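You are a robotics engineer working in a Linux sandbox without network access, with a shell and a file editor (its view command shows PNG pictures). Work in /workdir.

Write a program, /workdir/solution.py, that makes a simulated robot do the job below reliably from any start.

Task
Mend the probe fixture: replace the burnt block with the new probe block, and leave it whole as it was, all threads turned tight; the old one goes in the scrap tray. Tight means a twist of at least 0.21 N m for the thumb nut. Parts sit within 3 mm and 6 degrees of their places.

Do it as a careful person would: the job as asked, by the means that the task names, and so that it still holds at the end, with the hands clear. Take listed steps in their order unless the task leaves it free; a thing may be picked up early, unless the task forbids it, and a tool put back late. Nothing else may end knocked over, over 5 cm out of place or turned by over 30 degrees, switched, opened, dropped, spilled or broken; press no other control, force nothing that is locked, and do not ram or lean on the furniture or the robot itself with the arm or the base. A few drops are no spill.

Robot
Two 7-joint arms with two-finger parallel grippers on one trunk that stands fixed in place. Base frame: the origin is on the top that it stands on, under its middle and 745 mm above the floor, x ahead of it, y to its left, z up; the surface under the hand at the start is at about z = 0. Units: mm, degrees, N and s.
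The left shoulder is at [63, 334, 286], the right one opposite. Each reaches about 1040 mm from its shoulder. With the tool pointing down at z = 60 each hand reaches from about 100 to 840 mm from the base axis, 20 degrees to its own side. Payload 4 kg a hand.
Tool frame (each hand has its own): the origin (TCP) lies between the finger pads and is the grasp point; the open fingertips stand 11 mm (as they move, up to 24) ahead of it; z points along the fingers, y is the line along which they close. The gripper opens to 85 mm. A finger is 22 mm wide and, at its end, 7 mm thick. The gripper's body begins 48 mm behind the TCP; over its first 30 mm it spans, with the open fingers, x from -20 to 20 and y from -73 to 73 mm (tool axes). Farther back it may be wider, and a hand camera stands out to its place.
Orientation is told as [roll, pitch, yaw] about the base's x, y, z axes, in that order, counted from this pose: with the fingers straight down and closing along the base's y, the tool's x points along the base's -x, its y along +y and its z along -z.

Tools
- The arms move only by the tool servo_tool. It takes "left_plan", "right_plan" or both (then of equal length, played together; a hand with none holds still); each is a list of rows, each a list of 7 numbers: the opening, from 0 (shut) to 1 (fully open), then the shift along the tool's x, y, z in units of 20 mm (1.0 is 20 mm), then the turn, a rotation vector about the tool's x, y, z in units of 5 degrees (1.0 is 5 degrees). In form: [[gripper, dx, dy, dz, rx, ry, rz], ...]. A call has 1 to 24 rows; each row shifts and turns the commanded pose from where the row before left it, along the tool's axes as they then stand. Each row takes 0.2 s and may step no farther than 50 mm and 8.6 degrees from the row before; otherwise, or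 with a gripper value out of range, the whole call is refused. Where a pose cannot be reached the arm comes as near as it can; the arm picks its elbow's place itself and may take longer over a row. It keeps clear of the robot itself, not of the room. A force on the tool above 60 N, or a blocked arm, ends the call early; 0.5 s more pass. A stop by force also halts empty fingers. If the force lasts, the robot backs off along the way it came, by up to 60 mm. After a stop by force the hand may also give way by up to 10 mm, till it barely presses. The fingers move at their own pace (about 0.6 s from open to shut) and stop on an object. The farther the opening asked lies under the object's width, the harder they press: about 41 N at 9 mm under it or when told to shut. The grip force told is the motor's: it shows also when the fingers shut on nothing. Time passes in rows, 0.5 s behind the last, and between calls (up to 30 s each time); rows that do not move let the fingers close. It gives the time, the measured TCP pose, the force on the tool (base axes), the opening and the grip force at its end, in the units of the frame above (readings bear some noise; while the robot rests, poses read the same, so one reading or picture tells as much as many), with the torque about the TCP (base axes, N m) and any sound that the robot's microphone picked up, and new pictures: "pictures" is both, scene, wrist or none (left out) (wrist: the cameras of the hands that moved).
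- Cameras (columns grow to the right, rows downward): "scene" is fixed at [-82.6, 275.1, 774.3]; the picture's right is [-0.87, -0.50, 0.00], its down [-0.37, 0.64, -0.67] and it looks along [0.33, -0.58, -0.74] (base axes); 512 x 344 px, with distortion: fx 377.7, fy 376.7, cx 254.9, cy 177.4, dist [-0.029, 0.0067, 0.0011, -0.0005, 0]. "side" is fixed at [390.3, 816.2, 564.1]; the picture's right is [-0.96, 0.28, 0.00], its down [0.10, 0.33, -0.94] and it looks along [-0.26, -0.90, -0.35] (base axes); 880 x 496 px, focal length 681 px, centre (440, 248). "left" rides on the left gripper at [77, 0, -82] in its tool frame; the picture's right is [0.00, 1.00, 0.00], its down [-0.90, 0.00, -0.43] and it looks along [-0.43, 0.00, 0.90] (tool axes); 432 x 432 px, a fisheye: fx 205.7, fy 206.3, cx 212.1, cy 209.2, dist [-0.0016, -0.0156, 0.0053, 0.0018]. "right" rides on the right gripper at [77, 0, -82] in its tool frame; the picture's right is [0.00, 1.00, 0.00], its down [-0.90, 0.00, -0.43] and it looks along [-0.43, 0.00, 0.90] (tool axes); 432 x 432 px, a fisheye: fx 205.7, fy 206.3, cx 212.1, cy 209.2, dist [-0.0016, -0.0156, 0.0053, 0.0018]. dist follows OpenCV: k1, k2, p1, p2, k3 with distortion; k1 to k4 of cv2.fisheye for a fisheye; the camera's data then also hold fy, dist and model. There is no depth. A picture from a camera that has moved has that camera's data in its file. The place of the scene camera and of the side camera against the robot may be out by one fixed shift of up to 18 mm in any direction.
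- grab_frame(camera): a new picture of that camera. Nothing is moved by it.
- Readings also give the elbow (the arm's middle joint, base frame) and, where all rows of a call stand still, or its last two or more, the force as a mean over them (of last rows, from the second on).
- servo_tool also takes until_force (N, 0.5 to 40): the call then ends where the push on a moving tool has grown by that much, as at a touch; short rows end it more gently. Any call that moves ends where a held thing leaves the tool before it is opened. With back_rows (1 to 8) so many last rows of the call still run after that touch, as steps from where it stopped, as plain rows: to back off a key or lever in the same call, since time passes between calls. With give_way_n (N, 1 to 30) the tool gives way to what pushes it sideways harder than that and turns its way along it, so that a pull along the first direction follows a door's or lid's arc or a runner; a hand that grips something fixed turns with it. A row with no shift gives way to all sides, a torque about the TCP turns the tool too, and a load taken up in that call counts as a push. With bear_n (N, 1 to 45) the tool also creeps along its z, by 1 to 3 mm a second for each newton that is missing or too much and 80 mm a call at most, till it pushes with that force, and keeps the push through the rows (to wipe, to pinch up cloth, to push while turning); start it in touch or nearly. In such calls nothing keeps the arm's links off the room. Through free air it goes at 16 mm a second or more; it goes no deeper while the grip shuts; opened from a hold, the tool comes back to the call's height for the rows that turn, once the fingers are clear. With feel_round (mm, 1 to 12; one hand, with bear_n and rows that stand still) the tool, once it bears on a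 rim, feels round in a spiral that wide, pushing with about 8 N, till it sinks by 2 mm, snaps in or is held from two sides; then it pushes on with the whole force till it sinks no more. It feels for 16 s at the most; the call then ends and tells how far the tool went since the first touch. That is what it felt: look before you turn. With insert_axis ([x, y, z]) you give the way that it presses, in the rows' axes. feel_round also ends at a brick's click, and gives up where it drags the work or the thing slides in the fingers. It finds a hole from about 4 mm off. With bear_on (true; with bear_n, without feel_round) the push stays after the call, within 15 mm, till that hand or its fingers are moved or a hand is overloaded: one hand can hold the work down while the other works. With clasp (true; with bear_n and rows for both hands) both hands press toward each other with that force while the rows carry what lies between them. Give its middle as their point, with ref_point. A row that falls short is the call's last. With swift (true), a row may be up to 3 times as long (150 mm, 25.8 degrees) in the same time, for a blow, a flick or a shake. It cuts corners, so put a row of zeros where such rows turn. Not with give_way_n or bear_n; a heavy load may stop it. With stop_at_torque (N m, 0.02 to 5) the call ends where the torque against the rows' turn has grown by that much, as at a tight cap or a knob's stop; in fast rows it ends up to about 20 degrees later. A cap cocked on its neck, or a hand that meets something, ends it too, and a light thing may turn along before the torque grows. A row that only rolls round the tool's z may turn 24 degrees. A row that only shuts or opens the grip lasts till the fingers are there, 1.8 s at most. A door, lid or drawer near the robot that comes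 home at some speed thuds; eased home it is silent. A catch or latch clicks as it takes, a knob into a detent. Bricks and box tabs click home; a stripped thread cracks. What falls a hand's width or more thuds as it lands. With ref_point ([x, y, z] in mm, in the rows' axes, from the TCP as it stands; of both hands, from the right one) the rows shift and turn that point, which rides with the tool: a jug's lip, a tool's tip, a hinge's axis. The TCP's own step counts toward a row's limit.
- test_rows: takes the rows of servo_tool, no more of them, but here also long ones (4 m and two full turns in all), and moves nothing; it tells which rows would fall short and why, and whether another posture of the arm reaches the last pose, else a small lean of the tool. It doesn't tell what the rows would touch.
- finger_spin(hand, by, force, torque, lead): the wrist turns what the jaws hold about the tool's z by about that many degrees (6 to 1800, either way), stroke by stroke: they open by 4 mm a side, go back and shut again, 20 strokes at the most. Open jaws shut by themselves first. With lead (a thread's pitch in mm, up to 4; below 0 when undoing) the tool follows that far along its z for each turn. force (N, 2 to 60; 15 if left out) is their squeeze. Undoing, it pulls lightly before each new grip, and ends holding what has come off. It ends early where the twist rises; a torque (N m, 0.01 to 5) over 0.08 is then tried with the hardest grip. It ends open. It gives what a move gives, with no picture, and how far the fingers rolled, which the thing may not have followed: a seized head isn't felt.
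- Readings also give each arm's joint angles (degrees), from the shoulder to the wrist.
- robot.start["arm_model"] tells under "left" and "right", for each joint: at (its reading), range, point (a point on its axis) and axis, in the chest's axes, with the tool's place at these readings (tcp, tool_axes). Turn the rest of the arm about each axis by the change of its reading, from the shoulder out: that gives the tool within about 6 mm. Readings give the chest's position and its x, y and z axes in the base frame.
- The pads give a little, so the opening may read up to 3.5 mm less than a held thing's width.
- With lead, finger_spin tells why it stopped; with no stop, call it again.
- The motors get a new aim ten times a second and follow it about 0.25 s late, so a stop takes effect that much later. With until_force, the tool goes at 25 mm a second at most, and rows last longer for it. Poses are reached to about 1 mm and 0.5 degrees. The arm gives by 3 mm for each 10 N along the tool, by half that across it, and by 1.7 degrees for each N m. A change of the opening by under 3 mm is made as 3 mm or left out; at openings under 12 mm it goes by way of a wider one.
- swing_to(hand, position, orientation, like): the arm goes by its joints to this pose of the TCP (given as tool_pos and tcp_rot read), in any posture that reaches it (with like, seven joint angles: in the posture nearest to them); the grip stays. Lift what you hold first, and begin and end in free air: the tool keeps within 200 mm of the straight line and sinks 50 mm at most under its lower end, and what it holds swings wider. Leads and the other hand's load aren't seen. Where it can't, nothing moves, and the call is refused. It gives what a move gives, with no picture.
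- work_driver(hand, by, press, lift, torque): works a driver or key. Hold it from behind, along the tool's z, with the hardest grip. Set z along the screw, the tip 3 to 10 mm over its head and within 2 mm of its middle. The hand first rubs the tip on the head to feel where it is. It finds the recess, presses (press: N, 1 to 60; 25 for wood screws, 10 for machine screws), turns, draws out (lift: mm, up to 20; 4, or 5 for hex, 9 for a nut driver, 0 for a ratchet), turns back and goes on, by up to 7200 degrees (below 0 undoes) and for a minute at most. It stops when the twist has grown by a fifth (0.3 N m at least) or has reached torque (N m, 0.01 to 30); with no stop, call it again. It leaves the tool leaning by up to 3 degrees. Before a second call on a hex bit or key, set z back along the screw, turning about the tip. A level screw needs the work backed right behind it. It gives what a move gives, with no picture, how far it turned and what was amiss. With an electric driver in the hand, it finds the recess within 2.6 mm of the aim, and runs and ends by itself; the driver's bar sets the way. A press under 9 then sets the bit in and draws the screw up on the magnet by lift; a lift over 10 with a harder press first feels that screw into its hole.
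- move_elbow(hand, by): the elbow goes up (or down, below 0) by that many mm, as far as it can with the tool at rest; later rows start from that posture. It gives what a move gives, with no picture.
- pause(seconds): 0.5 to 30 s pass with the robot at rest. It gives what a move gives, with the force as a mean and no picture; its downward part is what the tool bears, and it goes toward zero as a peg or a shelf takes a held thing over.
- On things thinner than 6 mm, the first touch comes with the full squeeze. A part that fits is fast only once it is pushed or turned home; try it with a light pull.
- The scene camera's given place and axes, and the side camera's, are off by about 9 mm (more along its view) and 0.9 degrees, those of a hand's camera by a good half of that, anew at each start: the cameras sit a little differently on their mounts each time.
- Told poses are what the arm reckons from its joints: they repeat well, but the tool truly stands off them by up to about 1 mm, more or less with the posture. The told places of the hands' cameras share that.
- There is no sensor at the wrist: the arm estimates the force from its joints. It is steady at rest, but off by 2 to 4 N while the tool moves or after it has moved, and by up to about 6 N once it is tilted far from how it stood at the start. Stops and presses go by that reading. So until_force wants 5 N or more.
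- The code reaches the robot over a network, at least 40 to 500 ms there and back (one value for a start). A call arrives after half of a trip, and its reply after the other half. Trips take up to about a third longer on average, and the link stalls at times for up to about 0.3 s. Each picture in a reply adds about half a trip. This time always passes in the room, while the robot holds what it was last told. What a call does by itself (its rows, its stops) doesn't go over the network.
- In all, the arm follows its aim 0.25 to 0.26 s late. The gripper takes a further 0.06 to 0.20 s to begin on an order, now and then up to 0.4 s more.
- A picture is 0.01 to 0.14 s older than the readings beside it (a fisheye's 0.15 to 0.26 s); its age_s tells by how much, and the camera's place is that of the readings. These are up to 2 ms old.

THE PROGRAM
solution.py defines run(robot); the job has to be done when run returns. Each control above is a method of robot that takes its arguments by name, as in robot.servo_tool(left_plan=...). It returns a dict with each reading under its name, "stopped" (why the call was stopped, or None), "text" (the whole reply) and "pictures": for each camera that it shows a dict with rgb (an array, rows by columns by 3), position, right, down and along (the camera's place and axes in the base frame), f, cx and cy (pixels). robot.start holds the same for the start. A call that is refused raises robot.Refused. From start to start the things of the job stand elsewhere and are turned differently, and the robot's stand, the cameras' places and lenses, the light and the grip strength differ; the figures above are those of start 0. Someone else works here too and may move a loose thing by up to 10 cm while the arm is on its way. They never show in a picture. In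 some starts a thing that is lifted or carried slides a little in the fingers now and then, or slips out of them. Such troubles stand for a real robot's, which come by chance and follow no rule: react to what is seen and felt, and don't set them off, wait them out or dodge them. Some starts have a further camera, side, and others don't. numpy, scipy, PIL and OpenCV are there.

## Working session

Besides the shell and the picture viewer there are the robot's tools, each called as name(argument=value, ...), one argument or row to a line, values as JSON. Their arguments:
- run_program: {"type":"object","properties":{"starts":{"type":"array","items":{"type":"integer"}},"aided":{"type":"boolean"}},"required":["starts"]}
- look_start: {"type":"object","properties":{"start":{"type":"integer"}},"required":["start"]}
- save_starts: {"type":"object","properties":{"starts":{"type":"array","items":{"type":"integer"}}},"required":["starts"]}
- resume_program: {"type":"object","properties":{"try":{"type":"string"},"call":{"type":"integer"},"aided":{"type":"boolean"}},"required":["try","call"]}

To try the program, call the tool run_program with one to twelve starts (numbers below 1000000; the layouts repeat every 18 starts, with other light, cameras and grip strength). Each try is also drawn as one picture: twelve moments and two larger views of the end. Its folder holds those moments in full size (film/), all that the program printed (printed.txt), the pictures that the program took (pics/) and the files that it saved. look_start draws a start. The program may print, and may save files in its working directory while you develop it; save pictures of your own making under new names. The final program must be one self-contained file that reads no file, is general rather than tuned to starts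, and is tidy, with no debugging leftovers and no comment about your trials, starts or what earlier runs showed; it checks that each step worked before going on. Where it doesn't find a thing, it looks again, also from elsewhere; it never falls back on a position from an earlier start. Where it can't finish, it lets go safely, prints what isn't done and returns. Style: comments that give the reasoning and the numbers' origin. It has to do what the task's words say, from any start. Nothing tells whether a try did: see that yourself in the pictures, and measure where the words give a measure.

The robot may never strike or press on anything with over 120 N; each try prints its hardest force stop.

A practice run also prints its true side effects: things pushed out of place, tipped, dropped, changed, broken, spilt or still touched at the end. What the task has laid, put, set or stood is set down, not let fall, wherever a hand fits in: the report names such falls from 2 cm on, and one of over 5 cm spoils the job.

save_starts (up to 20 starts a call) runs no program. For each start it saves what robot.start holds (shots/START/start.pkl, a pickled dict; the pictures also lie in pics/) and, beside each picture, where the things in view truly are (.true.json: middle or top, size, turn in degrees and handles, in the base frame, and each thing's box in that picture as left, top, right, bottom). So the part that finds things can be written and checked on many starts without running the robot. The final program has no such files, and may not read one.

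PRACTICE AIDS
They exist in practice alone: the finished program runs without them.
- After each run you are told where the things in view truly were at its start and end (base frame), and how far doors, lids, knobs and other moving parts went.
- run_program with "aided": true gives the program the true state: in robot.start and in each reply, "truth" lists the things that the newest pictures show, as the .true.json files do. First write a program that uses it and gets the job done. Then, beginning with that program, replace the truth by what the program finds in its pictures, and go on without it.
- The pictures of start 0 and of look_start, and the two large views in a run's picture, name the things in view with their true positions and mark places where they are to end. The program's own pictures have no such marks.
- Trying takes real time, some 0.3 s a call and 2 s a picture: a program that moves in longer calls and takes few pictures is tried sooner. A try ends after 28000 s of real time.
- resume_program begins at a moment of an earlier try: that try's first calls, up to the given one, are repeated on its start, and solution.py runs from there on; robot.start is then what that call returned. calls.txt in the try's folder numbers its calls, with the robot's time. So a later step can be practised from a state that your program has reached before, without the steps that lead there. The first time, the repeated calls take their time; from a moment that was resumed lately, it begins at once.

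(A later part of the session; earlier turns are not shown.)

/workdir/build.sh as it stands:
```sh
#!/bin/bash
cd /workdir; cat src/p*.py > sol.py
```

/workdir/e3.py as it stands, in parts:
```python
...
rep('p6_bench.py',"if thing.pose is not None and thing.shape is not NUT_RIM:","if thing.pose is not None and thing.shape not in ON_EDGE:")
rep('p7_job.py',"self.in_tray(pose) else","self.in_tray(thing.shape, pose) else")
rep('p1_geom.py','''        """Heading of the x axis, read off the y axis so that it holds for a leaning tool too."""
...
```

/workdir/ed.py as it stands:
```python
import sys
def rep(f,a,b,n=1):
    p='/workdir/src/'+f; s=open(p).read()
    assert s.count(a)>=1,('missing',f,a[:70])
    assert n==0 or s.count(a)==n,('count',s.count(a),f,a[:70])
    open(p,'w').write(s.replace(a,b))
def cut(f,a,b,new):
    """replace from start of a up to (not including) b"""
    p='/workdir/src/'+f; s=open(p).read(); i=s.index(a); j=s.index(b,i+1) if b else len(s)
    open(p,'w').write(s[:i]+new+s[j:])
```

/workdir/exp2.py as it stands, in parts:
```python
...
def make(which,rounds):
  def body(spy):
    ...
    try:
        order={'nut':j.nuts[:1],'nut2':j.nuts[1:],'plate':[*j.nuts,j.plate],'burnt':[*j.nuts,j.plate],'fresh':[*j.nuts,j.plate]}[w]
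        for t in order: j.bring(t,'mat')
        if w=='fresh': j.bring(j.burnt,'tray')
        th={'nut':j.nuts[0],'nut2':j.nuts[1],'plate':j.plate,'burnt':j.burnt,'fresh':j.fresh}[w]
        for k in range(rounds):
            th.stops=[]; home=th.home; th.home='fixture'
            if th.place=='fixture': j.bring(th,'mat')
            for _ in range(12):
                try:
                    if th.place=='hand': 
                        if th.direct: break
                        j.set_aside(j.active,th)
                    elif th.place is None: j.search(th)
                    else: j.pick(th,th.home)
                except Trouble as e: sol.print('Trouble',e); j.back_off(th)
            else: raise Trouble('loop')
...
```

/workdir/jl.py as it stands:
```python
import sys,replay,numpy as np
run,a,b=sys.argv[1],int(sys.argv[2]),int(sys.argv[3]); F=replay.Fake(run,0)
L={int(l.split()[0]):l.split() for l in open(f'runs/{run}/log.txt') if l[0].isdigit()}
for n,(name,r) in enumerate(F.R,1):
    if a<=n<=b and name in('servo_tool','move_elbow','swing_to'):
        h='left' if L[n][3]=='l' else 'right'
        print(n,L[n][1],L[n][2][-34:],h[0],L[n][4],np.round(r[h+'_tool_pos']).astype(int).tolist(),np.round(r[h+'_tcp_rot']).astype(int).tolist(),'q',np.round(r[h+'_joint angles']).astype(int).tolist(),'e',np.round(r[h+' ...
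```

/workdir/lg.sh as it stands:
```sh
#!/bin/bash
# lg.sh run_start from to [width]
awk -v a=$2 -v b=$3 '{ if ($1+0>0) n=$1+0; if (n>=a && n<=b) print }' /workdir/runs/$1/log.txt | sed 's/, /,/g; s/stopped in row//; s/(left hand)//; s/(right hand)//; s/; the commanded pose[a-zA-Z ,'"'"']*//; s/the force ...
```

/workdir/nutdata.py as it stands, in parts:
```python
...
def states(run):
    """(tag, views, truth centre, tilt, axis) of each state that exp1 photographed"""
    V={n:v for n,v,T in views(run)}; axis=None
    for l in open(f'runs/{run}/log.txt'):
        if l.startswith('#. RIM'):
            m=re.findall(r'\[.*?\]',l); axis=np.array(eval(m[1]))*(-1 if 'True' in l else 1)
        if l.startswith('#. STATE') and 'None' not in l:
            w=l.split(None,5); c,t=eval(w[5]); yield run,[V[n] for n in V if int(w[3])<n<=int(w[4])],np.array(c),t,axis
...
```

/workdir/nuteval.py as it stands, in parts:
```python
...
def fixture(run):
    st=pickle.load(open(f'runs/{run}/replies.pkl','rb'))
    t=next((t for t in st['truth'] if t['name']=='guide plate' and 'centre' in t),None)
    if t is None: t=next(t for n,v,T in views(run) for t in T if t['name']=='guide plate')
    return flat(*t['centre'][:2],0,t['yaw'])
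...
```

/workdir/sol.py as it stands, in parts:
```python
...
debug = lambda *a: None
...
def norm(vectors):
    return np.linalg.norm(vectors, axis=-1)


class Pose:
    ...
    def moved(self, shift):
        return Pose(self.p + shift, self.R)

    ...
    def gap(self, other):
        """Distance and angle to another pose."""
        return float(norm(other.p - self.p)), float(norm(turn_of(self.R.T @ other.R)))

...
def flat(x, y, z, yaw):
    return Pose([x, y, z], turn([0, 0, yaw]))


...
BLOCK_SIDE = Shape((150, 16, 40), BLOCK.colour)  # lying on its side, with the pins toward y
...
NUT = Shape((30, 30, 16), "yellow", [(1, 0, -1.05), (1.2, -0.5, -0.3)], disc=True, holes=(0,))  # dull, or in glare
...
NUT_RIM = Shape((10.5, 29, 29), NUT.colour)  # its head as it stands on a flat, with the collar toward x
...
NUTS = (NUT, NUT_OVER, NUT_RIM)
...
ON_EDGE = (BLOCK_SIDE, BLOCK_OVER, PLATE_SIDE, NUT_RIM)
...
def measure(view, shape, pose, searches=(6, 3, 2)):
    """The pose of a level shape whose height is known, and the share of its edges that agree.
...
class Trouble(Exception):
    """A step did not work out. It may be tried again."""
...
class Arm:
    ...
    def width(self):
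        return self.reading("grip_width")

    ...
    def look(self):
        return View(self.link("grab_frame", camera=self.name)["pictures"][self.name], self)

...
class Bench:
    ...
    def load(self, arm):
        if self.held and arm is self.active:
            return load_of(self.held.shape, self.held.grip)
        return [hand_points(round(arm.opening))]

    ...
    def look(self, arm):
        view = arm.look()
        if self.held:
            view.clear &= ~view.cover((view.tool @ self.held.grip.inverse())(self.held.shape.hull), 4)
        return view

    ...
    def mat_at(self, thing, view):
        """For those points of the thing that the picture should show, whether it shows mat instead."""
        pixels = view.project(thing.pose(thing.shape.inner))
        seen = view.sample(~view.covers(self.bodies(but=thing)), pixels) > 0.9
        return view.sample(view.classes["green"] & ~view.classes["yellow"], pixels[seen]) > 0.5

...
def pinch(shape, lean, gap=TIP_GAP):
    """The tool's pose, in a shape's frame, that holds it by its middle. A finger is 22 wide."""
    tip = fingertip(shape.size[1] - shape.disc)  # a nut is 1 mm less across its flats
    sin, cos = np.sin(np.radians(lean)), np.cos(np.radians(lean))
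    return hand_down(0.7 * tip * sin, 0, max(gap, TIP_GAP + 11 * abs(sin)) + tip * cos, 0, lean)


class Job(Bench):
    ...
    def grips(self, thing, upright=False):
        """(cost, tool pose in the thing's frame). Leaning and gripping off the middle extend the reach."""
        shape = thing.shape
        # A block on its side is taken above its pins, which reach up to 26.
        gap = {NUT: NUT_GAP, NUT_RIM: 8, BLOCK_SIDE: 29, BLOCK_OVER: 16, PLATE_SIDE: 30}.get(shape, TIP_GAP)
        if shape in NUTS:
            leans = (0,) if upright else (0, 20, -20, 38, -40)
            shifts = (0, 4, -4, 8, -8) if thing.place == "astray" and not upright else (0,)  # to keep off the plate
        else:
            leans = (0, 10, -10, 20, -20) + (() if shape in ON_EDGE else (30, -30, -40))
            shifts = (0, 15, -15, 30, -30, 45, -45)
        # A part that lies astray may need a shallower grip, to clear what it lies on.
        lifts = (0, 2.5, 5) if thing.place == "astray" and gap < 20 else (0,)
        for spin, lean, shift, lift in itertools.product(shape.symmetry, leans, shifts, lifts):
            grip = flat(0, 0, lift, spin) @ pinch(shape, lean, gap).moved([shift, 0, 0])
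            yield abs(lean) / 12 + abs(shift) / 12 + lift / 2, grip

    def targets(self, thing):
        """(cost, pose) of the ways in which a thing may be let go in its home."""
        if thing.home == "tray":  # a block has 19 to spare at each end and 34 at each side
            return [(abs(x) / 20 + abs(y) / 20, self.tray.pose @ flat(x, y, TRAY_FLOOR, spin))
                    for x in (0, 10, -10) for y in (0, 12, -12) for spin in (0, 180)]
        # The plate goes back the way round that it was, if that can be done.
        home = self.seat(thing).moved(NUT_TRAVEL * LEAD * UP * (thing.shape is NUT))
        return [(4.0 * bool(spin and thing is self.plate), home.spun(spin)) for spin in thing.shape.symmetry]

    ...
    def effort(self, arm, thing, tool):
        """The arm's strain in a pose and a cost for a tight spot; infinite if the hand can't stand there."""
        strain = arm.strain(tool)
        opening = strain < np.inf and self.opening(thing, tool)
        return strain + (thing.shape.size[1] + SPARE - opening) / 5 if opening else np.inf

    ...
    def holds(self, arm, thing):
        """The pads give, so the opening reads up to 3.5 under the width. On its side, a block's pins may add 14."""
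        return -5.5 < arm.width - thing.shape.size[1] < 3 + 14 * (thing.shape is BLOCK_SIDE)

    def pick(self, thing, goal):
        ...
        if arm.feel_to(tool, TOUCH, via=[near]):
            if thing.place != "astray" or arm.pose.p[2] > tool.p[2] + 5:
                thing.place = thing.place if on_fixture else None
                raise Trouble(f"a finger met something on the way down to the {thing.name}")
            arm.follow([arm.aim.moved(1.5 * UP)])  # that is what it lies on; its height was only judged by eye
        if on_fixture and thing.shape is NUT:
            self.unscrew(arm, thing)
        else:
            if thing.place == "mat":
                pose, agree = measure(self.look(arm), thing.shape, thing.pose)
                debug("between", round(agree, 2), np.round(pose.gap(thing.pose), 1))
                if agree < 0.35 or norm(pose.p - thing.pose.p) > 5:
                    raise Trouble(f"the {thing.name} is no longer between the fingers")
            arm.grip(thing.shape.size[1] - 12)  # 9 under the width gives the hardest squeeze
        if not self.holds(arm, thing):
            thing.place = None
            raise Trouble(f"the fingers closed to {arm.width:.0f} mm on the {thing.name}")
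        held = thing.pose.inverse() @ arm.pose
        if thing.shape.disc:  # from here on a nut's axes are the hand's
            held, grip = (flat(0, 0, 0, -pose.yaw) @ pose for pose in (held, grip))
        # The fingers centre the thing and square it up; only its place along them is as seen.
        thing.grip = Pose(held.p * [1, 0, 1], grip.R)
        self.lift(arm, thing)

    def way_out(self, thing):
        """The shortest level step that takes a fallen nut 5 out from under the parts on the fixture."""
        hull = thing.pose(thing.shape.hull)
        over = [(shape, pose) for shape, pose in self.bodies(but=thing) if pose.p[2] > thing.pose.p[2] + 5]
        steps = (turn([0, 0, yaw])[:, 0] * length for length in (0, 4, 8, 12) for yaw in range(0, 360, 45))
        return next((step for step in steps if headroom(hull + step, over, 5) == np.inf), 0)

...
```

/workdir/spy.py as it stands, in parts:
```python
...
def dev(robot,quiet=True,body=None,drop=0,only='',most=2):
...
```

```bash
cd /workdir && cat > /tmp/e.py <<'EOF'
from ed import *
cut('p7_job.py','''        if shape in NUTS:
            leans = (0,) if upright''','''    def targets(''','''        spins, leans, shifts = list(shape.symmetry), (0,), (0,)
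        if shape not in NUTS:
            leans = (0, 10, -10, 20, -20) + (() if shape in ON_EDGE else (30, -30, -40))
            shifts = (0, 15, -15, 30, -30, 45, -45)
        elif not upright:
            leans = (0, 20, -20, 38, -40)
            if thing.place == "astray":  # beside the plate the fingers must close along its rim, and keep off it
                spins += [self.fixture.yaw - thing.pose.yaw + quarter for quarter in range(0, 360, 90)]
                shifts = (0, 6, -6, 11, -11)
        # A part that lies astray may need a shallower grip, to clear what it lies on.
        lifts = (0, 2.5, 5) if thing.place == "astray" and gap < 20 else (0,)
        for spin, lean, shift, lift in itertools.product(spins, leans, shifts, lifts):
            grip = flat(0, 0, lift, spin) @ pinch(shape, lean, gap).moved([shift, 0, 0])
            yield abs(lean) / 12 + abs(shift) / 12 + lift / 2 + (spin not in shape.symmetry), grip

''')
rep('p7_job.py','''        """The pads give, so the opening reads up to 3.5 under the width. On its side, a block's pins may add 14."""
        return -5.5 < arm.width - thing.shape.size[1] < 3 + 14 * (thing.shape is BLOCK_SIDE)
''','''        """Whether the opening fits the thing. The pads give, so it reads up to 3.5 under the width.

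        On its side, a block's pins may add 14. A nut on its rim may be held by its faces, 19 less.
        """
        under, over = 5.5 + 19 * (thing.shape is NUT_RIM), 3 + 14 * (thing.shape is BLOCK_SIDE)
        return -under < arm.width - thing.shape.size[1] < over

    def clasp(self, arm, thing):
        """Shuts the fingers, which stand around a loose thing."""
        if thing.place == "mat":
            view = self.look(arm)
            pose, agree = measure(view, thing.shape, thing.pose)
            debug("between", round(agree, 2), np.round(pose.gap(thing.pose), 1))
            hidden = len(self.mat_at(thing, view)) < len(thing.shape.inner) / 2
            if norm(pose.p - thing.pose.p) > 5 if agree > 0.35 else not hidden:
                raise Trouble(f"the {thing.name} is no longer between the fingers")
        fallen_nut = thing.place == "astray" and thing in self.nuts
        arm.grip(0 if fallen_nut else thing.shape.size[1] - 12)  # 9 under the width gives the hardest squeeze
        if fallen_nut and not self.holds(arm, thing):  # however it is held, it can be taken to the open mat
            thing.shape, thing.direct = NUT_RIM, False
''')
cut('p7_job.py','''            if thing.place == "mat":
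                pose, agree = measure(self.look(arm)''','''        if not self.holds(arm, thing):
            thing.place = None
            raise Trouble(f"the fingers closed''','''            self.clasp(arm, thing)
''')
EOF
PYTHONPATH=. python /tmp/e.py; ./build.sh; cat > /tmp/t.py <<'EOF'
import sys; sys.path.insert(0,'/workdir')
import sol,states,time,numpy as np
from sol import *
for lay,shape,(x,y,z,yaw) in [('10a',NUT_RIM,(213,-282,13,57)),('11a',NUT_RIM,(208,89,13,15)),('11a',NUT_RIM,(206,135,13,0)),('11a',NUT_RIM,(212,135,13,90)),('11a',NUT_RIM,(177,135-75-6,13,90)),('11a',NUT_RIM,(177,135-75-15,13,0)),('11a',NUT,(212,135,12,0)),('09a',NUT_RIM,(127-32,-15,12,10)),('09a',NUT_RIM,(127+32,-15,12,10)),('08a',NUT_RIM,(177+34,-65,12,40))]:
    j=states.load(lay,sol); n=j.nuts[0]; n.shape,n.pose,n.place=shape,flat(x,y,z,yaw),'astray'; t=time.time()
    print(lay,np.round(j.fixture.p),[sum(j.effort(a,n,n.pose@g)<np.inf for c,g in j.grips(n)) for a in j.arms],round(time.time()-t,1),np.round(j.way_out(n)))
EOF
python /tmp/t.py
```

```text
10a [ 177. -265.    0.] [np.int64(26), np.int64(6)] 0.9 [12.  0.  0.]
11a [177. 135.   0.] [np.int64(20), np.int64(20)] 1.8 [8. 0. 0.]
11a [177. 135.   0.] [np.int64(24), np.int64(24)] 1.6 [8. 0. 0.]
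11a [177. 135.   0.] [np.int64(24), np.int64(26)] 1.5 [12.  0.  0.]
11a [177. 135.   0.] [np.int64(18), np.int64(6)] 1.5 [-6. -6.  0.]
11a [177. 135.   0.] [np.int64(27), np.int64(11)] 2.0 [-6. -6.  0.]
11a [177. 135.   0.] [np.int64(48), np.int64(48)] 4.7 [12.  0.  0.]
09a [127. -15.  -0.] [np.int64(9), np.int64(9)] 1.3 [-6.  6.  0.]
09a [127. -15.  -0.] [np.int64(12), np.int64(12)] 1.3 [8. 0. 0.]
08a [177. -66.  -0.] [np.int64(14), np.int64(14)] 1.6 [12.  0.  0.]
```

```bash
cd /workdir && sed -i 's/for _ in range(12):/for _ in range(16):/' exp2.py && cat > solution.py <<'EOF'
import sys; sys.path.insert(0,'/workdir')
import spy, exp2
def run(robot): spy.dev(robot,body=exp2.make(lambda s:['nut','nut2'][s//18%2],6))
EOF
```

```text
(no output)
```

run_program(
  starts=[118,119,135,171,170,122,123,124,125,126,127,128],
  aided=true,
)

```text
start 118: the program ran to its end; ended at 584 s after 417 calls; force stops 0; side effects: none; picture: runs/038_start118/film.png
truly, at the start (base frame, mm): probe block middle [154.0, -67.0, 15.0], turned 30.0 degrees; guide plate middle [177.0, -265.0, 45.0], turned -90.0 degrees; thumb nut middle [177.0, -203.0, 58.0], turned -90.0 degrees; thumb nut middle [177.0, -327.0, 58.0], turned -90.0 degrees; burnt block middle [177.0, -265.0, 39.0], turned -90.0 degrees; scrap tray top [151.0, -542.0, 4.0], turned -122.0 degrees; leaflet middle [426.0, -347.0, 133.0], turned -107.0 degrees; small probe carton middle [547.0, 155.0, 50.0], turned -86.0 degrees; small pin carton middle [537.0, -765.0, 50.0], turned -89.0 degrees; scrap tray middle [151.0, -542.0, 20.0], turned -122.0 degrees
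truly, at the end (base frame, mm): probe block middle [154.0, -67.0, 15.0], turned 30.0 degrees; guide plate middle [177.0, -265.0, 45.0], turned -90.0 degrees; thumb nut middle [177.0, -203.0, 58.0], turned -90.0 degrees; thumb nut middle [265.0, -271.0, 8.0], turned -37.0 degrees; burnt block middle [177.0, -265.0, 39.0], turned -90.0 degrees; scrap tray top [151.0, -542.0, 4.0], turned -122.0 degrees; leaflet middle [385.0, 565.0, 133.0], turned -90.0 degrees; small probe carton middle [547.0, 155.0, 50.0], turned -86.0 degrees
nut [12, 12, 17, 12, 41, 16]
[373] The thumb nut is not where it was last seen.
sim 584.0 real 356 injected 0

start 119: the program ran to its end; ended at 650 s after 387 calls; force stops 0; side effects: none; picture: runs/038_start119/film.png
truly, at the start (base frame, mm): probe block middle [289.0, 281.0, 15.0], turned -77.0 degrees; guide plate middle [177.0, 135.0, 45.0], turned -90.0 degrees; thumb nut middle [177.0, 197.0, 58.0], turned -90.0 degrees; thumb nut middle [177.0, 73.0, 58.0], turned -90.0 degrees; burnt block middle [177.0, 135.0, 39.0], turned -90.0 degrees; scrap tray top [212.0, -124.0, 4.0], turned -54.0 degrees; leaflet middle [460.0, 163.0, 133.0], turned -85.0 degrees; small probe carton middle [547.0, 555.0, 50.0], turned -86.0 degrees; scrap tray middle [212.0, -124.0, 20.0], turned -54.0 degrees
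truly, at the end (base frame, mm): probe block middle [289.0, 281.0, 15.0], turned -77.0 degrees; guide plate middle [177.0, 135.0, 45.0], turned -90.0 degrees; thumb nut middle [177.0, 197.0, 58.0], turned -90.0 degrees; thumb nut middle [259.0, 70.0, 8.0], turned -10.0 degrees; burnt block middle [177.0, 135.0, 39.0], turned -90.0 degrees; scrap tray top [211.0, -124.0, 4.0], turned -54.0 degrees; leaflet middle [460.0, 163.0, 133.0], turned -85.0 degrees
nut [19, 20, 19, 50, 19, 142]

sim 649.4 real 371 injected 0

start 135: the program ran to its end; ended at 698 s after 540 calls; force stops 0; side effects: none; picture: runs/038_start135/film.png
truly, at the start (base frame, mm): probe block middle [73.0, 166.0, 15.0], turned 47.0 degrees; guide plate middle [127.0, -15.0, 45.0], turned -90.0 degrees; thumb nut middle [127.0, 47.0, 58.0], turned -90.0 degrees; thumb nut middle [127.0, -77.0, 58.0], turned -90.0 degrees; burnt block middle [127.0, -15.0, 39.0], turned -90.0 degrees; scrap tray top [212.0, -315.0, 4.0], turned -103.0 degrees; leaflet middle [346.0, 55.0, 133.0], turned -103.0 degrees; small pin carton middle [487.0, -515.0, 50.0], turned -89.0 degrees; small probe carton middle [497.0, 405.0, 50.0], turned -86.0 degrees; scrap tray middle [212.0, -315.0, 20.0], turned -103.0 degrees
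truly, at the end (base frame, mm): probe block middle [73.0, 166.0, 15.0], turned 47.0 degrees; guide plate middle [127.0, -15.0, 45.0], turned -90.0 degrees; thumb nut middle [60.0, -9.0, 8.0], turned 9.0 degrees; thumb nut middle [127.0, -77.0, 58.0], turned -90.0 degrees; burnt block middle [127.0, -15.0, 39.0], turned -90.0 degrees; scrap tray top [212.0, -315.0, 4.0], turned -103.0 degrees; leaflet middle [346.0, 55.0, 133.0], turned -103.0 degrees; small probe carton middle [497.0, 405.0, 50.0], turned -86.0 degrees
nut2 [50, 46, 61, 54, 46, 160]
[370] thumb nut: the thumb nut does not come free.
[515] thumb nut: no hand can get at the thumb nut.
sim 697.9 real 455 injected 0

start 171: the program ran to its end; ended at 1172 s after 1301 calls; force stops 0; side effects: pf nut is still touched; picture: runs/038_start171/film.png
truly, at the start (base frame, mm): probe block middle [73.0, 166.0, 15.0], turned 47.0 degrees; guide plate middle [127.0, -15.0, 45.0], turned -90.0 degrees; thumb nut middle [127.0, 47.0, 58.0], turned -90.0 degrees; thumb nut middle [127.0, -77.0, 58.0], turned -90.0 degrees; burnt block middle [127.0, -15.0, 39.0], turned -90.0 degrees; scrap tray top [212.0, -315.0, 4.0], turned -103.0 degrees; leaflet middle [346.0, 55.0, 133.0], turned -103.0 degrees; small pin carton middle [487.0, -515.0, 50.0], turned -89.0 degrees; scrap tray middle [212.0, -315.0, 20.0], turned -103.0 degrees; small probe carton middle [497.0, 405.0, 50.0], turned -86.0 degrees
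truly, at the end (base frame, mm): probe block middle [73.0, 166.0, 15.0], turned 47.0 degrees; guide plate middle [127.0, -15.0, 45.0], turned -90.0 degrees; thumb nut middle [48.0, -39.0, 19.0], turned 105.0 degrees; thumb nut middle [127.0, -77.0, 58.0], turned -90.0 degrees; burnt block middle [127.0, -15.0, 39.0], turned -90.0 degrees; scrap tray top [212.0, -315.0, 4.0], turned -103.0 degrees; leaflet middle [346.0, 55.0, 133.0], turned -103.0 degrees; scrap tray middle [212.0, -315.0, 20.0], turned -103.0 degrees
nut2 ['the thumb nut could not be brought to the mat']
[139] thumb nut: the arm fell short.
[218] thumb nut: no hand can get at the thumb nut.
[347] thumb nut: no hand can get at the thumb nut.
[1258] thumb nut: there is no room to set the thumb nut down.
[1291] thumb nut: there is no room to set the thumb nut down.
)-s.t0>s.limit*1.3: raise RuntimeError('dev limit')
                                                    ^^^^^^^^^^^^^^^^^^^^^^^^^^^^^^^
RuntimeError: dev limit

sim 1167.1 real 929 injected 0

start 170: the program ran to its end; ended at 791 s after 521 calls; force stops 0; side effects: none; picture: runs/038_start170/film.png
truly, at the start (base frame, mm): probe block middle [46.0, 114.0, 15.0], turned -166.0 degrees; guide plate middle [177.0, -65.0, 45.0], turned -90.0 degrees; thumb nut middle [177.0, -3.0, 58.0], turned -90.0 degrees; thumb nut middle [177.0, -127.0, 58.0], turned -90.0 degrees; burnt block middle [177.0, -65.0, 39.0], turned -90.0 degrees; scrap tray top [197.0, -371.0, 4.0], turned -95.0 degrees; small pin carton middle [537.0, -565.0, 50.0], turned -89.0 degrees; leaflet middle [372.0, 11.0, 133.0], turned -73.0 degrees; scrap tray middle [197.0, -371.0, 20.0], turned -95.0 degrees
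truly, at the end (base frame, mm): probe block middle [46.0, 114.0, 15.0], turned -166.0 degrees; guide plate middle [177.0, -65.0, 45.0], turned -90.0 degrees; thumb nut middle [175.0, -214.0, 8.0], turned -25.0 degrees; thumb nut middle [177.0, -127.0, 58.0], turned -90.0 degrees; burnt block middle [177.0, -65.0, 39.0], turned -90.0 degrees; scrap tray top [197.0, -371.0, 4.0], turned -95.0 degrees; small probe carton middle [547.0, 355.0, 50.0], turned -86.0 degrees; leaflet middle [372.0, 11.0, 133.0], turned -73.0 degrees; long red sleeve middle [165.0, 529.0, 20.0], turned -90.0 degrees; long red sleeve middle [129.0, 529.0, 20.0], turned -90.0 degrees
nut2 [17, 18, 89, 70, 17, 54]
[100] Trouble stopped in row 6 (left hand): the held thing left the tool; the commanded pose is now the measured one
sim 791.3 real 448 injected 0

start 122: the program ran to its end; ended at 897 s after 656 calls; force stops 0; side effects: none; picture: runs/038_start122/film.png
truly, at the start (base frame, mm): probe block middle [53.0, 207.0, 15.0], turned 138.0 degrees; guide plate middle [177.0, 135.0, 45.0], turned -90.0 degrees; thumb nut middle [177.0, 197.0, 58.0], turned -90.0 degrees; thumb nut middle [177.0, 73.0, 58.0], turned -90.0 degrees; burnt block middle [177.0, 135.0, 39.0], turned -90.0 degrees; scrap tray top [149.0, -130.0, 4.0], turned -87.0 degrees; leaflet middle [466.0, 73.0, 133.0], turned -81.0 degrees; small probe carton middle [547.0, 555.0, 50.0], turned -86.0 degrees; scrap tray middle [149.0, -130.0, 20.0], turned -87.0 degrees; long red sleeve middle [165.0, 729.0, 20.0], turned -90.0 degrees
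truly, at the end (base frame, mm): probe block middle [53.0, 207.0, 15.0], turned 138.0 degrees; guide plate middle [177.0, 135.0, 45.0], turned -90.0 degrees; thumb nut middle [177.0, 197.0, 58.0], turned -90.0 degrees; thumb nut middle [297.0, -473.0, 15.0], turned 25.0 degrees; burnt block middle [177.0, 135.0, 39.0], turned -90.0 degrees; scrap tray top [149.0, -130.0, 4.0], turned -87.0 degrees; scrap tray middle [149.0, -130.0, 20.0], turned -87.0 degrees; small pin carton middle [537.0, -365.0, 50.0], turned -89.0 degrees
nut [87, 18, 19, 91, 'the thumb nut could not be brought to the mat']
[490] thumb nut: no hand can get at the thumb nut.
[530] thumb nut: no hand can get at the thumb nut.
[571] thumb nut: no hand can get at the thumb nut.
[608] thumb nut: no hand can get at the thumb nut.
[651] thumb nut: no hand can get at the thumb nut.
sim 896.9 real 517 injected 0

start 123: the program ran to its end; ended at 808 s after 535 calls; force stops 0; side effects: none; picture: runs/038_start123/film.png
truly, at the start (base frame, mm): probe block middle [225.0, 391.0, 15.0], turned -62.0 degrees; guide plate middle [177.0, 135.0, 45.0], turned -90.0 degrees; thumb nut middle [177.0, 197.0, 58.0], turned -90.0 degrees; thumb nut middle [177.0, 73.0, 58.0], turned -90.0 degrees; burnt block middle [177.0, 135.0, 39.0], turned -90.0 degrees; scrap tray top [182.0, -114.0, 4.0], turned -68.0 degrees; small probe carton middle [547.0, 555.0, 50.0], turned -86.0 degrees; leaflet middle [470.0, 173.0, 133.0], turned -84.0 degrees; scrap tray middle [182.0, -114.0, 20.0], turned -68.0 degrees; long red sleeve middle [165.0, 729.0, 20.0], turned -90.0 degrees; leaflet middle [386.0, 965.0, 133.0], turned -90.0 degrees; long red sleeve middle [165.0, 761.0, 20.0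], turned -90.0 degrees
truly, at the end (base frame, mm): probe block middle [225.0, 391.0, 15.0], turned -62.0 degrees; guide plate middle [177.0, 135.0, 45.0], turned -90.0 degrees; thumb nut middle [177.0, 197.0, 58.0], turned -90.0 degrees; thumb nut middle [252.0, 0.0, 8.0], turned 170.0 degrees; burnt block middle [177.0, 135.0, 39.0], turned -90.0 degrees; scrap tray top [182.0, -114.0, 4.0], turned -68.0 degrees; scrap tray middle [182.0, -114.0, 20.0], turned -68.0 degrees; leaflet middle [470.0, 173.0, 133.0], turned -84.0 degrees
nut [18, 18, 82, 58, 68, 79]
[96] The thumb nut is not where it was last seen.
[100] Trouble stopped in row 6 (right hand): the arm was blocked (upper arm on something outside); the commanded pos
[361] thumb nut: stopped in row 5 (right hand): the held thing left the tool; the commanded pose is now the measured
sim 808.1 real 467 injected 0

start 124: the program ran to its end; ended at 538 s after 369 calls; force stops 0; side effects: none; picture: runs/038_start124/film.png
truly, at the start (base frame, mm): probe block middle [122.0, -80.0, 15.0], turned 56.0 degrees; guide plate middle [177.0, -265.0, 45.0], turned -90.0 degrees; thumb nut middle [177.0, -203.0, 58.0], turned -90.0 degrees; thumb nut middle [177.0, -327.0, 58.0], turned -90.0 degrees; burnt block middle [177.0, -265.0, 39.0], turned -90.0 degrees; scrap tray top [83.0, -564.0, 4.0], turned -85.0 degrees; leaflet middle [360.0, -364.0, 133.0], turned -85.0 degrees; small pin carton middle [537.0, -765.0, 50.0], turned -89.0 degrees; small probe carton middle [547.0, 155.0, 50.0], turned -86.0 degrees
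truly, at the end (base frame, mm): probe block middle [122.0, -80.0, 15.0], turned 56.0 degrees; guide plate middle [177.0, -265.0, 45.0], turned -90.0 degrees; thumb nut middle [177.0, -203.0, 58.0], turned -90.0 degrees; thumb nut middle [170.0, -197.0, 74.0], turned -58.0 degrees; burnt block middle [177.0, -265.0, 39.0], turned -90.0 degrees; scrap tray top [83.0, -564.0, 4.0], turned -85.0 degrees; leaflet middle [360.0, -364.0, 133.0], turned -85.0 degrees
nut [42, 'the thumb nut is nowhere to be seen']

sim 538.4 real 345 injected 0

start 125: the program ran to its end; ended at 564 s after 275 calls; force stops 0; side effects: none; picture: runs/038_start125/film.png
truly, at the start (base frame, mm): probe block middle [309.0, -54.0, 15.0], turned -150.0 degrees; guide plate middle [177.0, -265.0, 45.0], turned -90.0 degrees; thumb nut middle [177.0, -203.0, 58.0], turned -90.0 degrees; thumb nut middle [177.0, -327.0, 58.0], turned -90.0 degrees; burnt block middle [177.0, -265.0, 39.0], turned -90.0 degrees; scrap tray top [82.0, -552.0, 4.0], turned -87.0 degrees; leaflet middle [418.0, -399.0, 133.0], turned -82.0 degrees; small probe carton middle [547.0, 155.0, 50.0], turned -86.0 degrees; small pin carton middle [537.0, -765.0, 50.0], turned -89.0 degrees
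truly, at the end (base frame, mm): probe block middle [309.0, -54.0, 15.0], turned -150.0 degrees; guide plate middle [177.0, -265.0, 45.0], turned -90.0 degrees; thumb nut middle [177.0, -203.0, 58.0], turned -90.0 degrees; thumb nut middle [175.0, -201.0, 74.0], turned -107.0 degrees; burnt block middle [177.0, -265.0, 39.0], turned -90.0 degrees; scrap tray top [82.0, -552.0, 4.0], turned -87.0 degrees; leaflet middle [418.0, -399.0, 133.0], turned -82.0 degrees
nut ['the thumb nut is nowhere to be seen']

sim 564.1 real 292 injected 0

start 126: the program ran to its end; ended at 745 s after 527 calls; force stops 0; side effects: none; picture: runs/038_start126/film.png
truly, at the start (base frame, mm): probe block middle [124.0, -62.0, 15.0], turned -50.0 degrees; guide plate middle [177.0, -265.0, 45.0], turned -90.0 degrees; thumb nut middle [177.0, -203.0, 58.0], turned -90.0 degrees; thumb nut middle [177.0, -327.0, 58.0], turned -90.0 degrees; burnt block middle [177.0, -265.0, 39.0], turned -90.0 degrees; scrap tray top [133.0, -581.0, 4.0], turned -98.0 degrees; leaflet middle [453.0, -293.0, 133.0], turned -104.0 degrees; small probe carton middle [547.0, 155.0, 50.0], turned -86.0 degrees; scrap tray middle [133.0, -581.0, 20.0], turned -98.0 degrees; small pin carton middle [537.0, -765.0, 50.0], turned -89.0 degrees
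truly, at the end (base frame, mm): probe block middle [124.0, -62.0, 15.0], turned -50.0 degrees; guide plate middle [177.0, -265.0, 45.0], turned -90.0 degrees; thumb nut middle [309.0, -152.0, 8.0], turned -125.0 degrees; thumb nut middle [177.0, -327.0, 58.0], turned -90.0 degrees; burnt block middle [177.0, -265.0, 39.0], turned -90.0 degrees; scrap tray top [133.0, -581.0, 4.0], turned -98.0 degrees; leaflet middle [385.0, 565.0, 133.0], turned -90.0 degrees; small probe carton middle [547.0, 155.0, 50.0], turned -86.0 degrees
nut2 [16, 78, 46, 53, 16, 16]
[286] Trouble stopped in row 2 (left hand): the held thing left the tool; the commanded pose is now the measured one
[406] thumb nut: stopped in row 8 (left hand): the held thing left the tool; the commanded pose is now the measured 
sim 745.0 real 451 injected 0

start 127: the program ran to its end; ended at 606 s after 408 calls; force stops 0; side effects: none; picture: runs/038_start127/film.png
truly, at the start (base frame, mm): probe block middle [152.0, 46.0, 15.0], turned 51.0 degrees; guide plate middle [177.0, -265.0, 45.0], turned -90.0 degrees; thumb nut middle [177.0, -203.0, 58.0], turned -90.0 degrees; thumb nut middle [177.0, -327.0, 58.0], turned -90.0 degrees; burnt block middle [177.0, -265.0, 39.0], turned -90.0 degrees; scrap tray top [130.0, -573.0, 4.0], turned -62.0 degrees; leaflet middle [372.0, -309.0, 133.0], turned -81.0 degrees; small probe carton middle [547.0, 155.0, 50.0], turned -86.0 degrees; small pin carton middle [537.0, -765.0, 50.0], turned -89.0 degrees; scrap tray middle [130.0, -573.0, 20.0], turned -62.0 degrees
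truly, at the end (base frame, mm): probe block middle [110.0, -24.0, 15.0], turned 50.0 degrees; guide plate middle [177.0, -265.0, 45.0], turned -90.0 degrees; thumb nut middle [181.0, -141.0, 8.0], turned 147.0 degrees; thumb nut middle [177.0, -327.0, 58.0], turned -90.0 degrees; burnt block middle [177.0, -265.0, 39.0], turned -90.0 degrees; scrap tray top [130.0, -573.0, 4.0], turned -62.0 degrees; leaflet middle [385.0, 565.0, 133.0], turned -90.0 degrees; small probe carton middle [547.0, 155.0, 50.0], turned -86.0 degrees
nut2 [17, 16, 16, 78, 16, 16]
[122] The thumb nut is not where it was last seen.
[228] Trouble the thumb nut is no longer between the fingers
[241] Trouble a finger met something on the way down to the thumb nut
sim 606.1 real 357 injected 0

start 128: the program ran to its end; ended at 454 s after 267 calls; force stops 0; side effects: none; picture: runs/038_start128/film.png
truly, at the start (base frame, mm): probe block middle [154.0, 152.0, 15.0], turned -4.0 degrees; guide plate middle [177.0, -165.0, 45.0], turned -90.0 degrees; thumb nut middle [177.0, -103.0, 58.0], turned -90.0 degrees; thumb nut middle [177.0, -227.0, 58.0], turned -90.0 degrees; burnt block middle [177.0, -165.0, 39.0], turned -90.0 degrees; scrap tray top [226.0, -447.0, 4.0], turned -59.0 degrees; small pin carton middle [537.0, -665.0, 50.0], turned -89.0 degrees; leaflet middle [470.0, -125.0, 133.0], turned -94.0 degrees; scrap tray middle [226.0, -447.0, 20.0], turned -59.0 degrees
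truly, at the end (base frame, mm): probe block middle [154.0, 152.0, 15.0], turned -4.0 degrees; guide plate middle [177.0, -165.0, 45.0], turned -90.0 degrees; thumb nut middle [397.0, 522.0, 18.0], turned 89.0 degrees; thumb nut middle [177.0, -227.0, 58.0], turned -90.0 degrees; burnt block middle [177.0, -165.0, 39.0], turned -90.0 degrees; scrap tray top [226.0, -447.0, 4.0], turned -59.0 degrees; leaflet middle [470.0, -125.0, 133.0], turned -94.0 degrees; scrap tray middle [226.0, -447.0, 20.0], turned -59.0 degrees
nut2 ['the thumb nut is nowhere to be seen']

sim 454.0 real 269 injected 0
```

```bash
cd /workdir; ls; cat solution.py | head -20; wc -l src/*.py; cat build.sh
```

```text
__pycache__
boxeval.py
build.sh
cl.sh
crop.py
data.py
dev_solution.py
devlib.py
drawmap.py
e1.py
e2.py
e3.py
e4.py
ed.py
elb.py
elbstat.py
ev.sh
exp1.py
exp2.py
exp3.py
exp4.py
falls.py
final.py
flipmap.py
flipstat.py
gnut.py
gstat.py
jl.py
kin.py
lg.sh
locstat.py
mkfinal.py
mock.py
mont.py
nutdata.py
nuteval.py
nutset.py
nutshow.py
pics
qstat.py
replay.py
runs
same.py
shots
show.py
sm.sh
sol.py
solution.py
spy.py
src
src_bak_025
src_bak_032
src_bak_034
start0
states.py
swiv.py
t1.py
t10.py
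t11.py
t12.py
t13.py
t2.py
t3.py
t4.py
t5.py
t6.py
t7.py
t8.py
t9.py
tabl.py
tbox.py
tf.sh
tfit.py
tmount.py
tn.py
tnut.py
tq.py
tv.py
unused.py
import sys; sys.path.insert(0,'/workdir')
import spy, exp2
def run(robot): spy.dev(robot,body=exp2.make(lambda s:['nut','nut2'][s//18%2],6))
   139 src/p1_geom.py
   172 src/p2_shapes.py
   278 src/p3_vision.py
   101 src/p4_room.py
   328 src/p5_arm.py
   373 src/p6_bench.py
   695 src/p7_job.py
  2086 total
#!/bin/bash
cd /workdir; cat src/p*.py > sol.py
```

```bash
cd /workdir; ./lg.sh 038_start123 92 104; python jl.py 038_start123 92 104
```

```text
92 197.5 search/watch/look/look r 0  None None F None Tz 0 w None   probe[225,391,15]-62/0 guide[177,135,45]-90/0 thumb[177,197,58]-90/0 thumb[257,74,8]-38/180 burnt[177,135,39]-90/0 scrap[182,-114,20
#. locate [255.7  75.1   0.5] 2 0.96 0.97 0.0
#. fitted [(0.55,-6,2),(0.5,-7,3),(1.0,-2,1),(1.0,-3,2)]
## The thumb nut is on the mat.
95 202.6 pick/approach/follow r 9  [256.3,75.2,54.2] [0.0,-0.2,-153.4] F [-0.7,1.7,1.1] Tz 0.07 w 52.5  
96 202.6 pick/look/look r 0  None None F None Tz 0 w None   probe[225,391,15]-62/0 guide[177,135,45]-90/0 thumb[177,197,58]-90/0 thumb[291,27,8]-41/180 burnt[177,135,39]-90/0 scrap[182,-114,20]-68/0
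#. remeasure thumb nut 0.0 [0. 0.]
#. flipped 0.0
## The thumb nut is not where it was last seen.
98 206.7 pick/stand_up/follow r 13  [296.3,19.3,71.8] [0.2,0.1,-60.0] F [-0.2,1.1,1.2] Tz -0.04 w 41.2  
99 206.7 pick/stand_up/look/look r 0  None None F None Tz 0 w None   probe[225,391,15]-62/0 guide[177,135,45]-90/0 thumb[177,197,58]-90/0 thumb[291,27,8]-41/180 burnt[177,135,39]-90/0 scrap[182,-114,2
#. remeasure thumb nut 1.0 [0.8 0. ]
#. flipped 0.21
100 210.1 pick/stand_up/follow r 6  [293.0,31.3,58.2] [0.4,40.9,-59.0] F [2.3,-1.2,-0.1] Tz 0.24 w 41.2 STOP  6 : the arm was blocked (upper arm on something outside)
## Trouble  6 : the arm was blocked (upper arm on something outside)
101 211.2 back_off/grip r 2  [293.0,31.3,58.2] [0.4,40.9,-59.0] F [2.4,-1.2,-0.1] Tz 0.24 w 41.2  
102 212.4 back_off/rise/follow r 2  [292.9,31.3,58.2] [0.4,40.9,-59.0] F [2.3,-1.2,-0.1] Tz 0.24 w 41.2  
103 217.1 pick/stand_up/first_way/route/raise_elbow r 0 {'by': np.float64(158.0)} [292.7,31.5,58.7] [0.5,40.8,-59.0] F [-0.7,0.4,0.6] Tz -0.07 w 41.2  
95 202.6 pick/approach/follow r 9 [256, 75, 54] [0, 0, -153] q [41, 45, -36, 104, 36, 44, -70] e [287, -144, 587] 
98 206.7 pick/stand_up/follow r 13 [296, 19, 72] [0, 0, -60] q [19, 51, -60, 108, 55, 55, 15] e [369, -233, 555] 
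100 210.1 pick/stand_up/follow r 6 [293, 31, 58] [0, 41, -59] q [-13, 74, -72, 118, 58, 31, 38] e [450, -431, 406] stopped in row 6 (right hand):
101 211.2 back_off/grip r 2 [293, 31, 58] [0, 41, -59] q [-13, 74, -72, 118, 58, 31, 38] e [450, -431, 407] 
102 212.4 back_off/rise/follow r 2 [293, 31, 58] [0, 41, -59] q [-13, 74, -72, 118, 58, 31, 38] e [450, -431, 407] 
103 217.1 and_up/first_way/route/raise_elbow r 0 [293, 32, 59] [0, 41, -59] q [6, 49, -33, 118, -43, 24, 132] e [376, -303, 563] 
```

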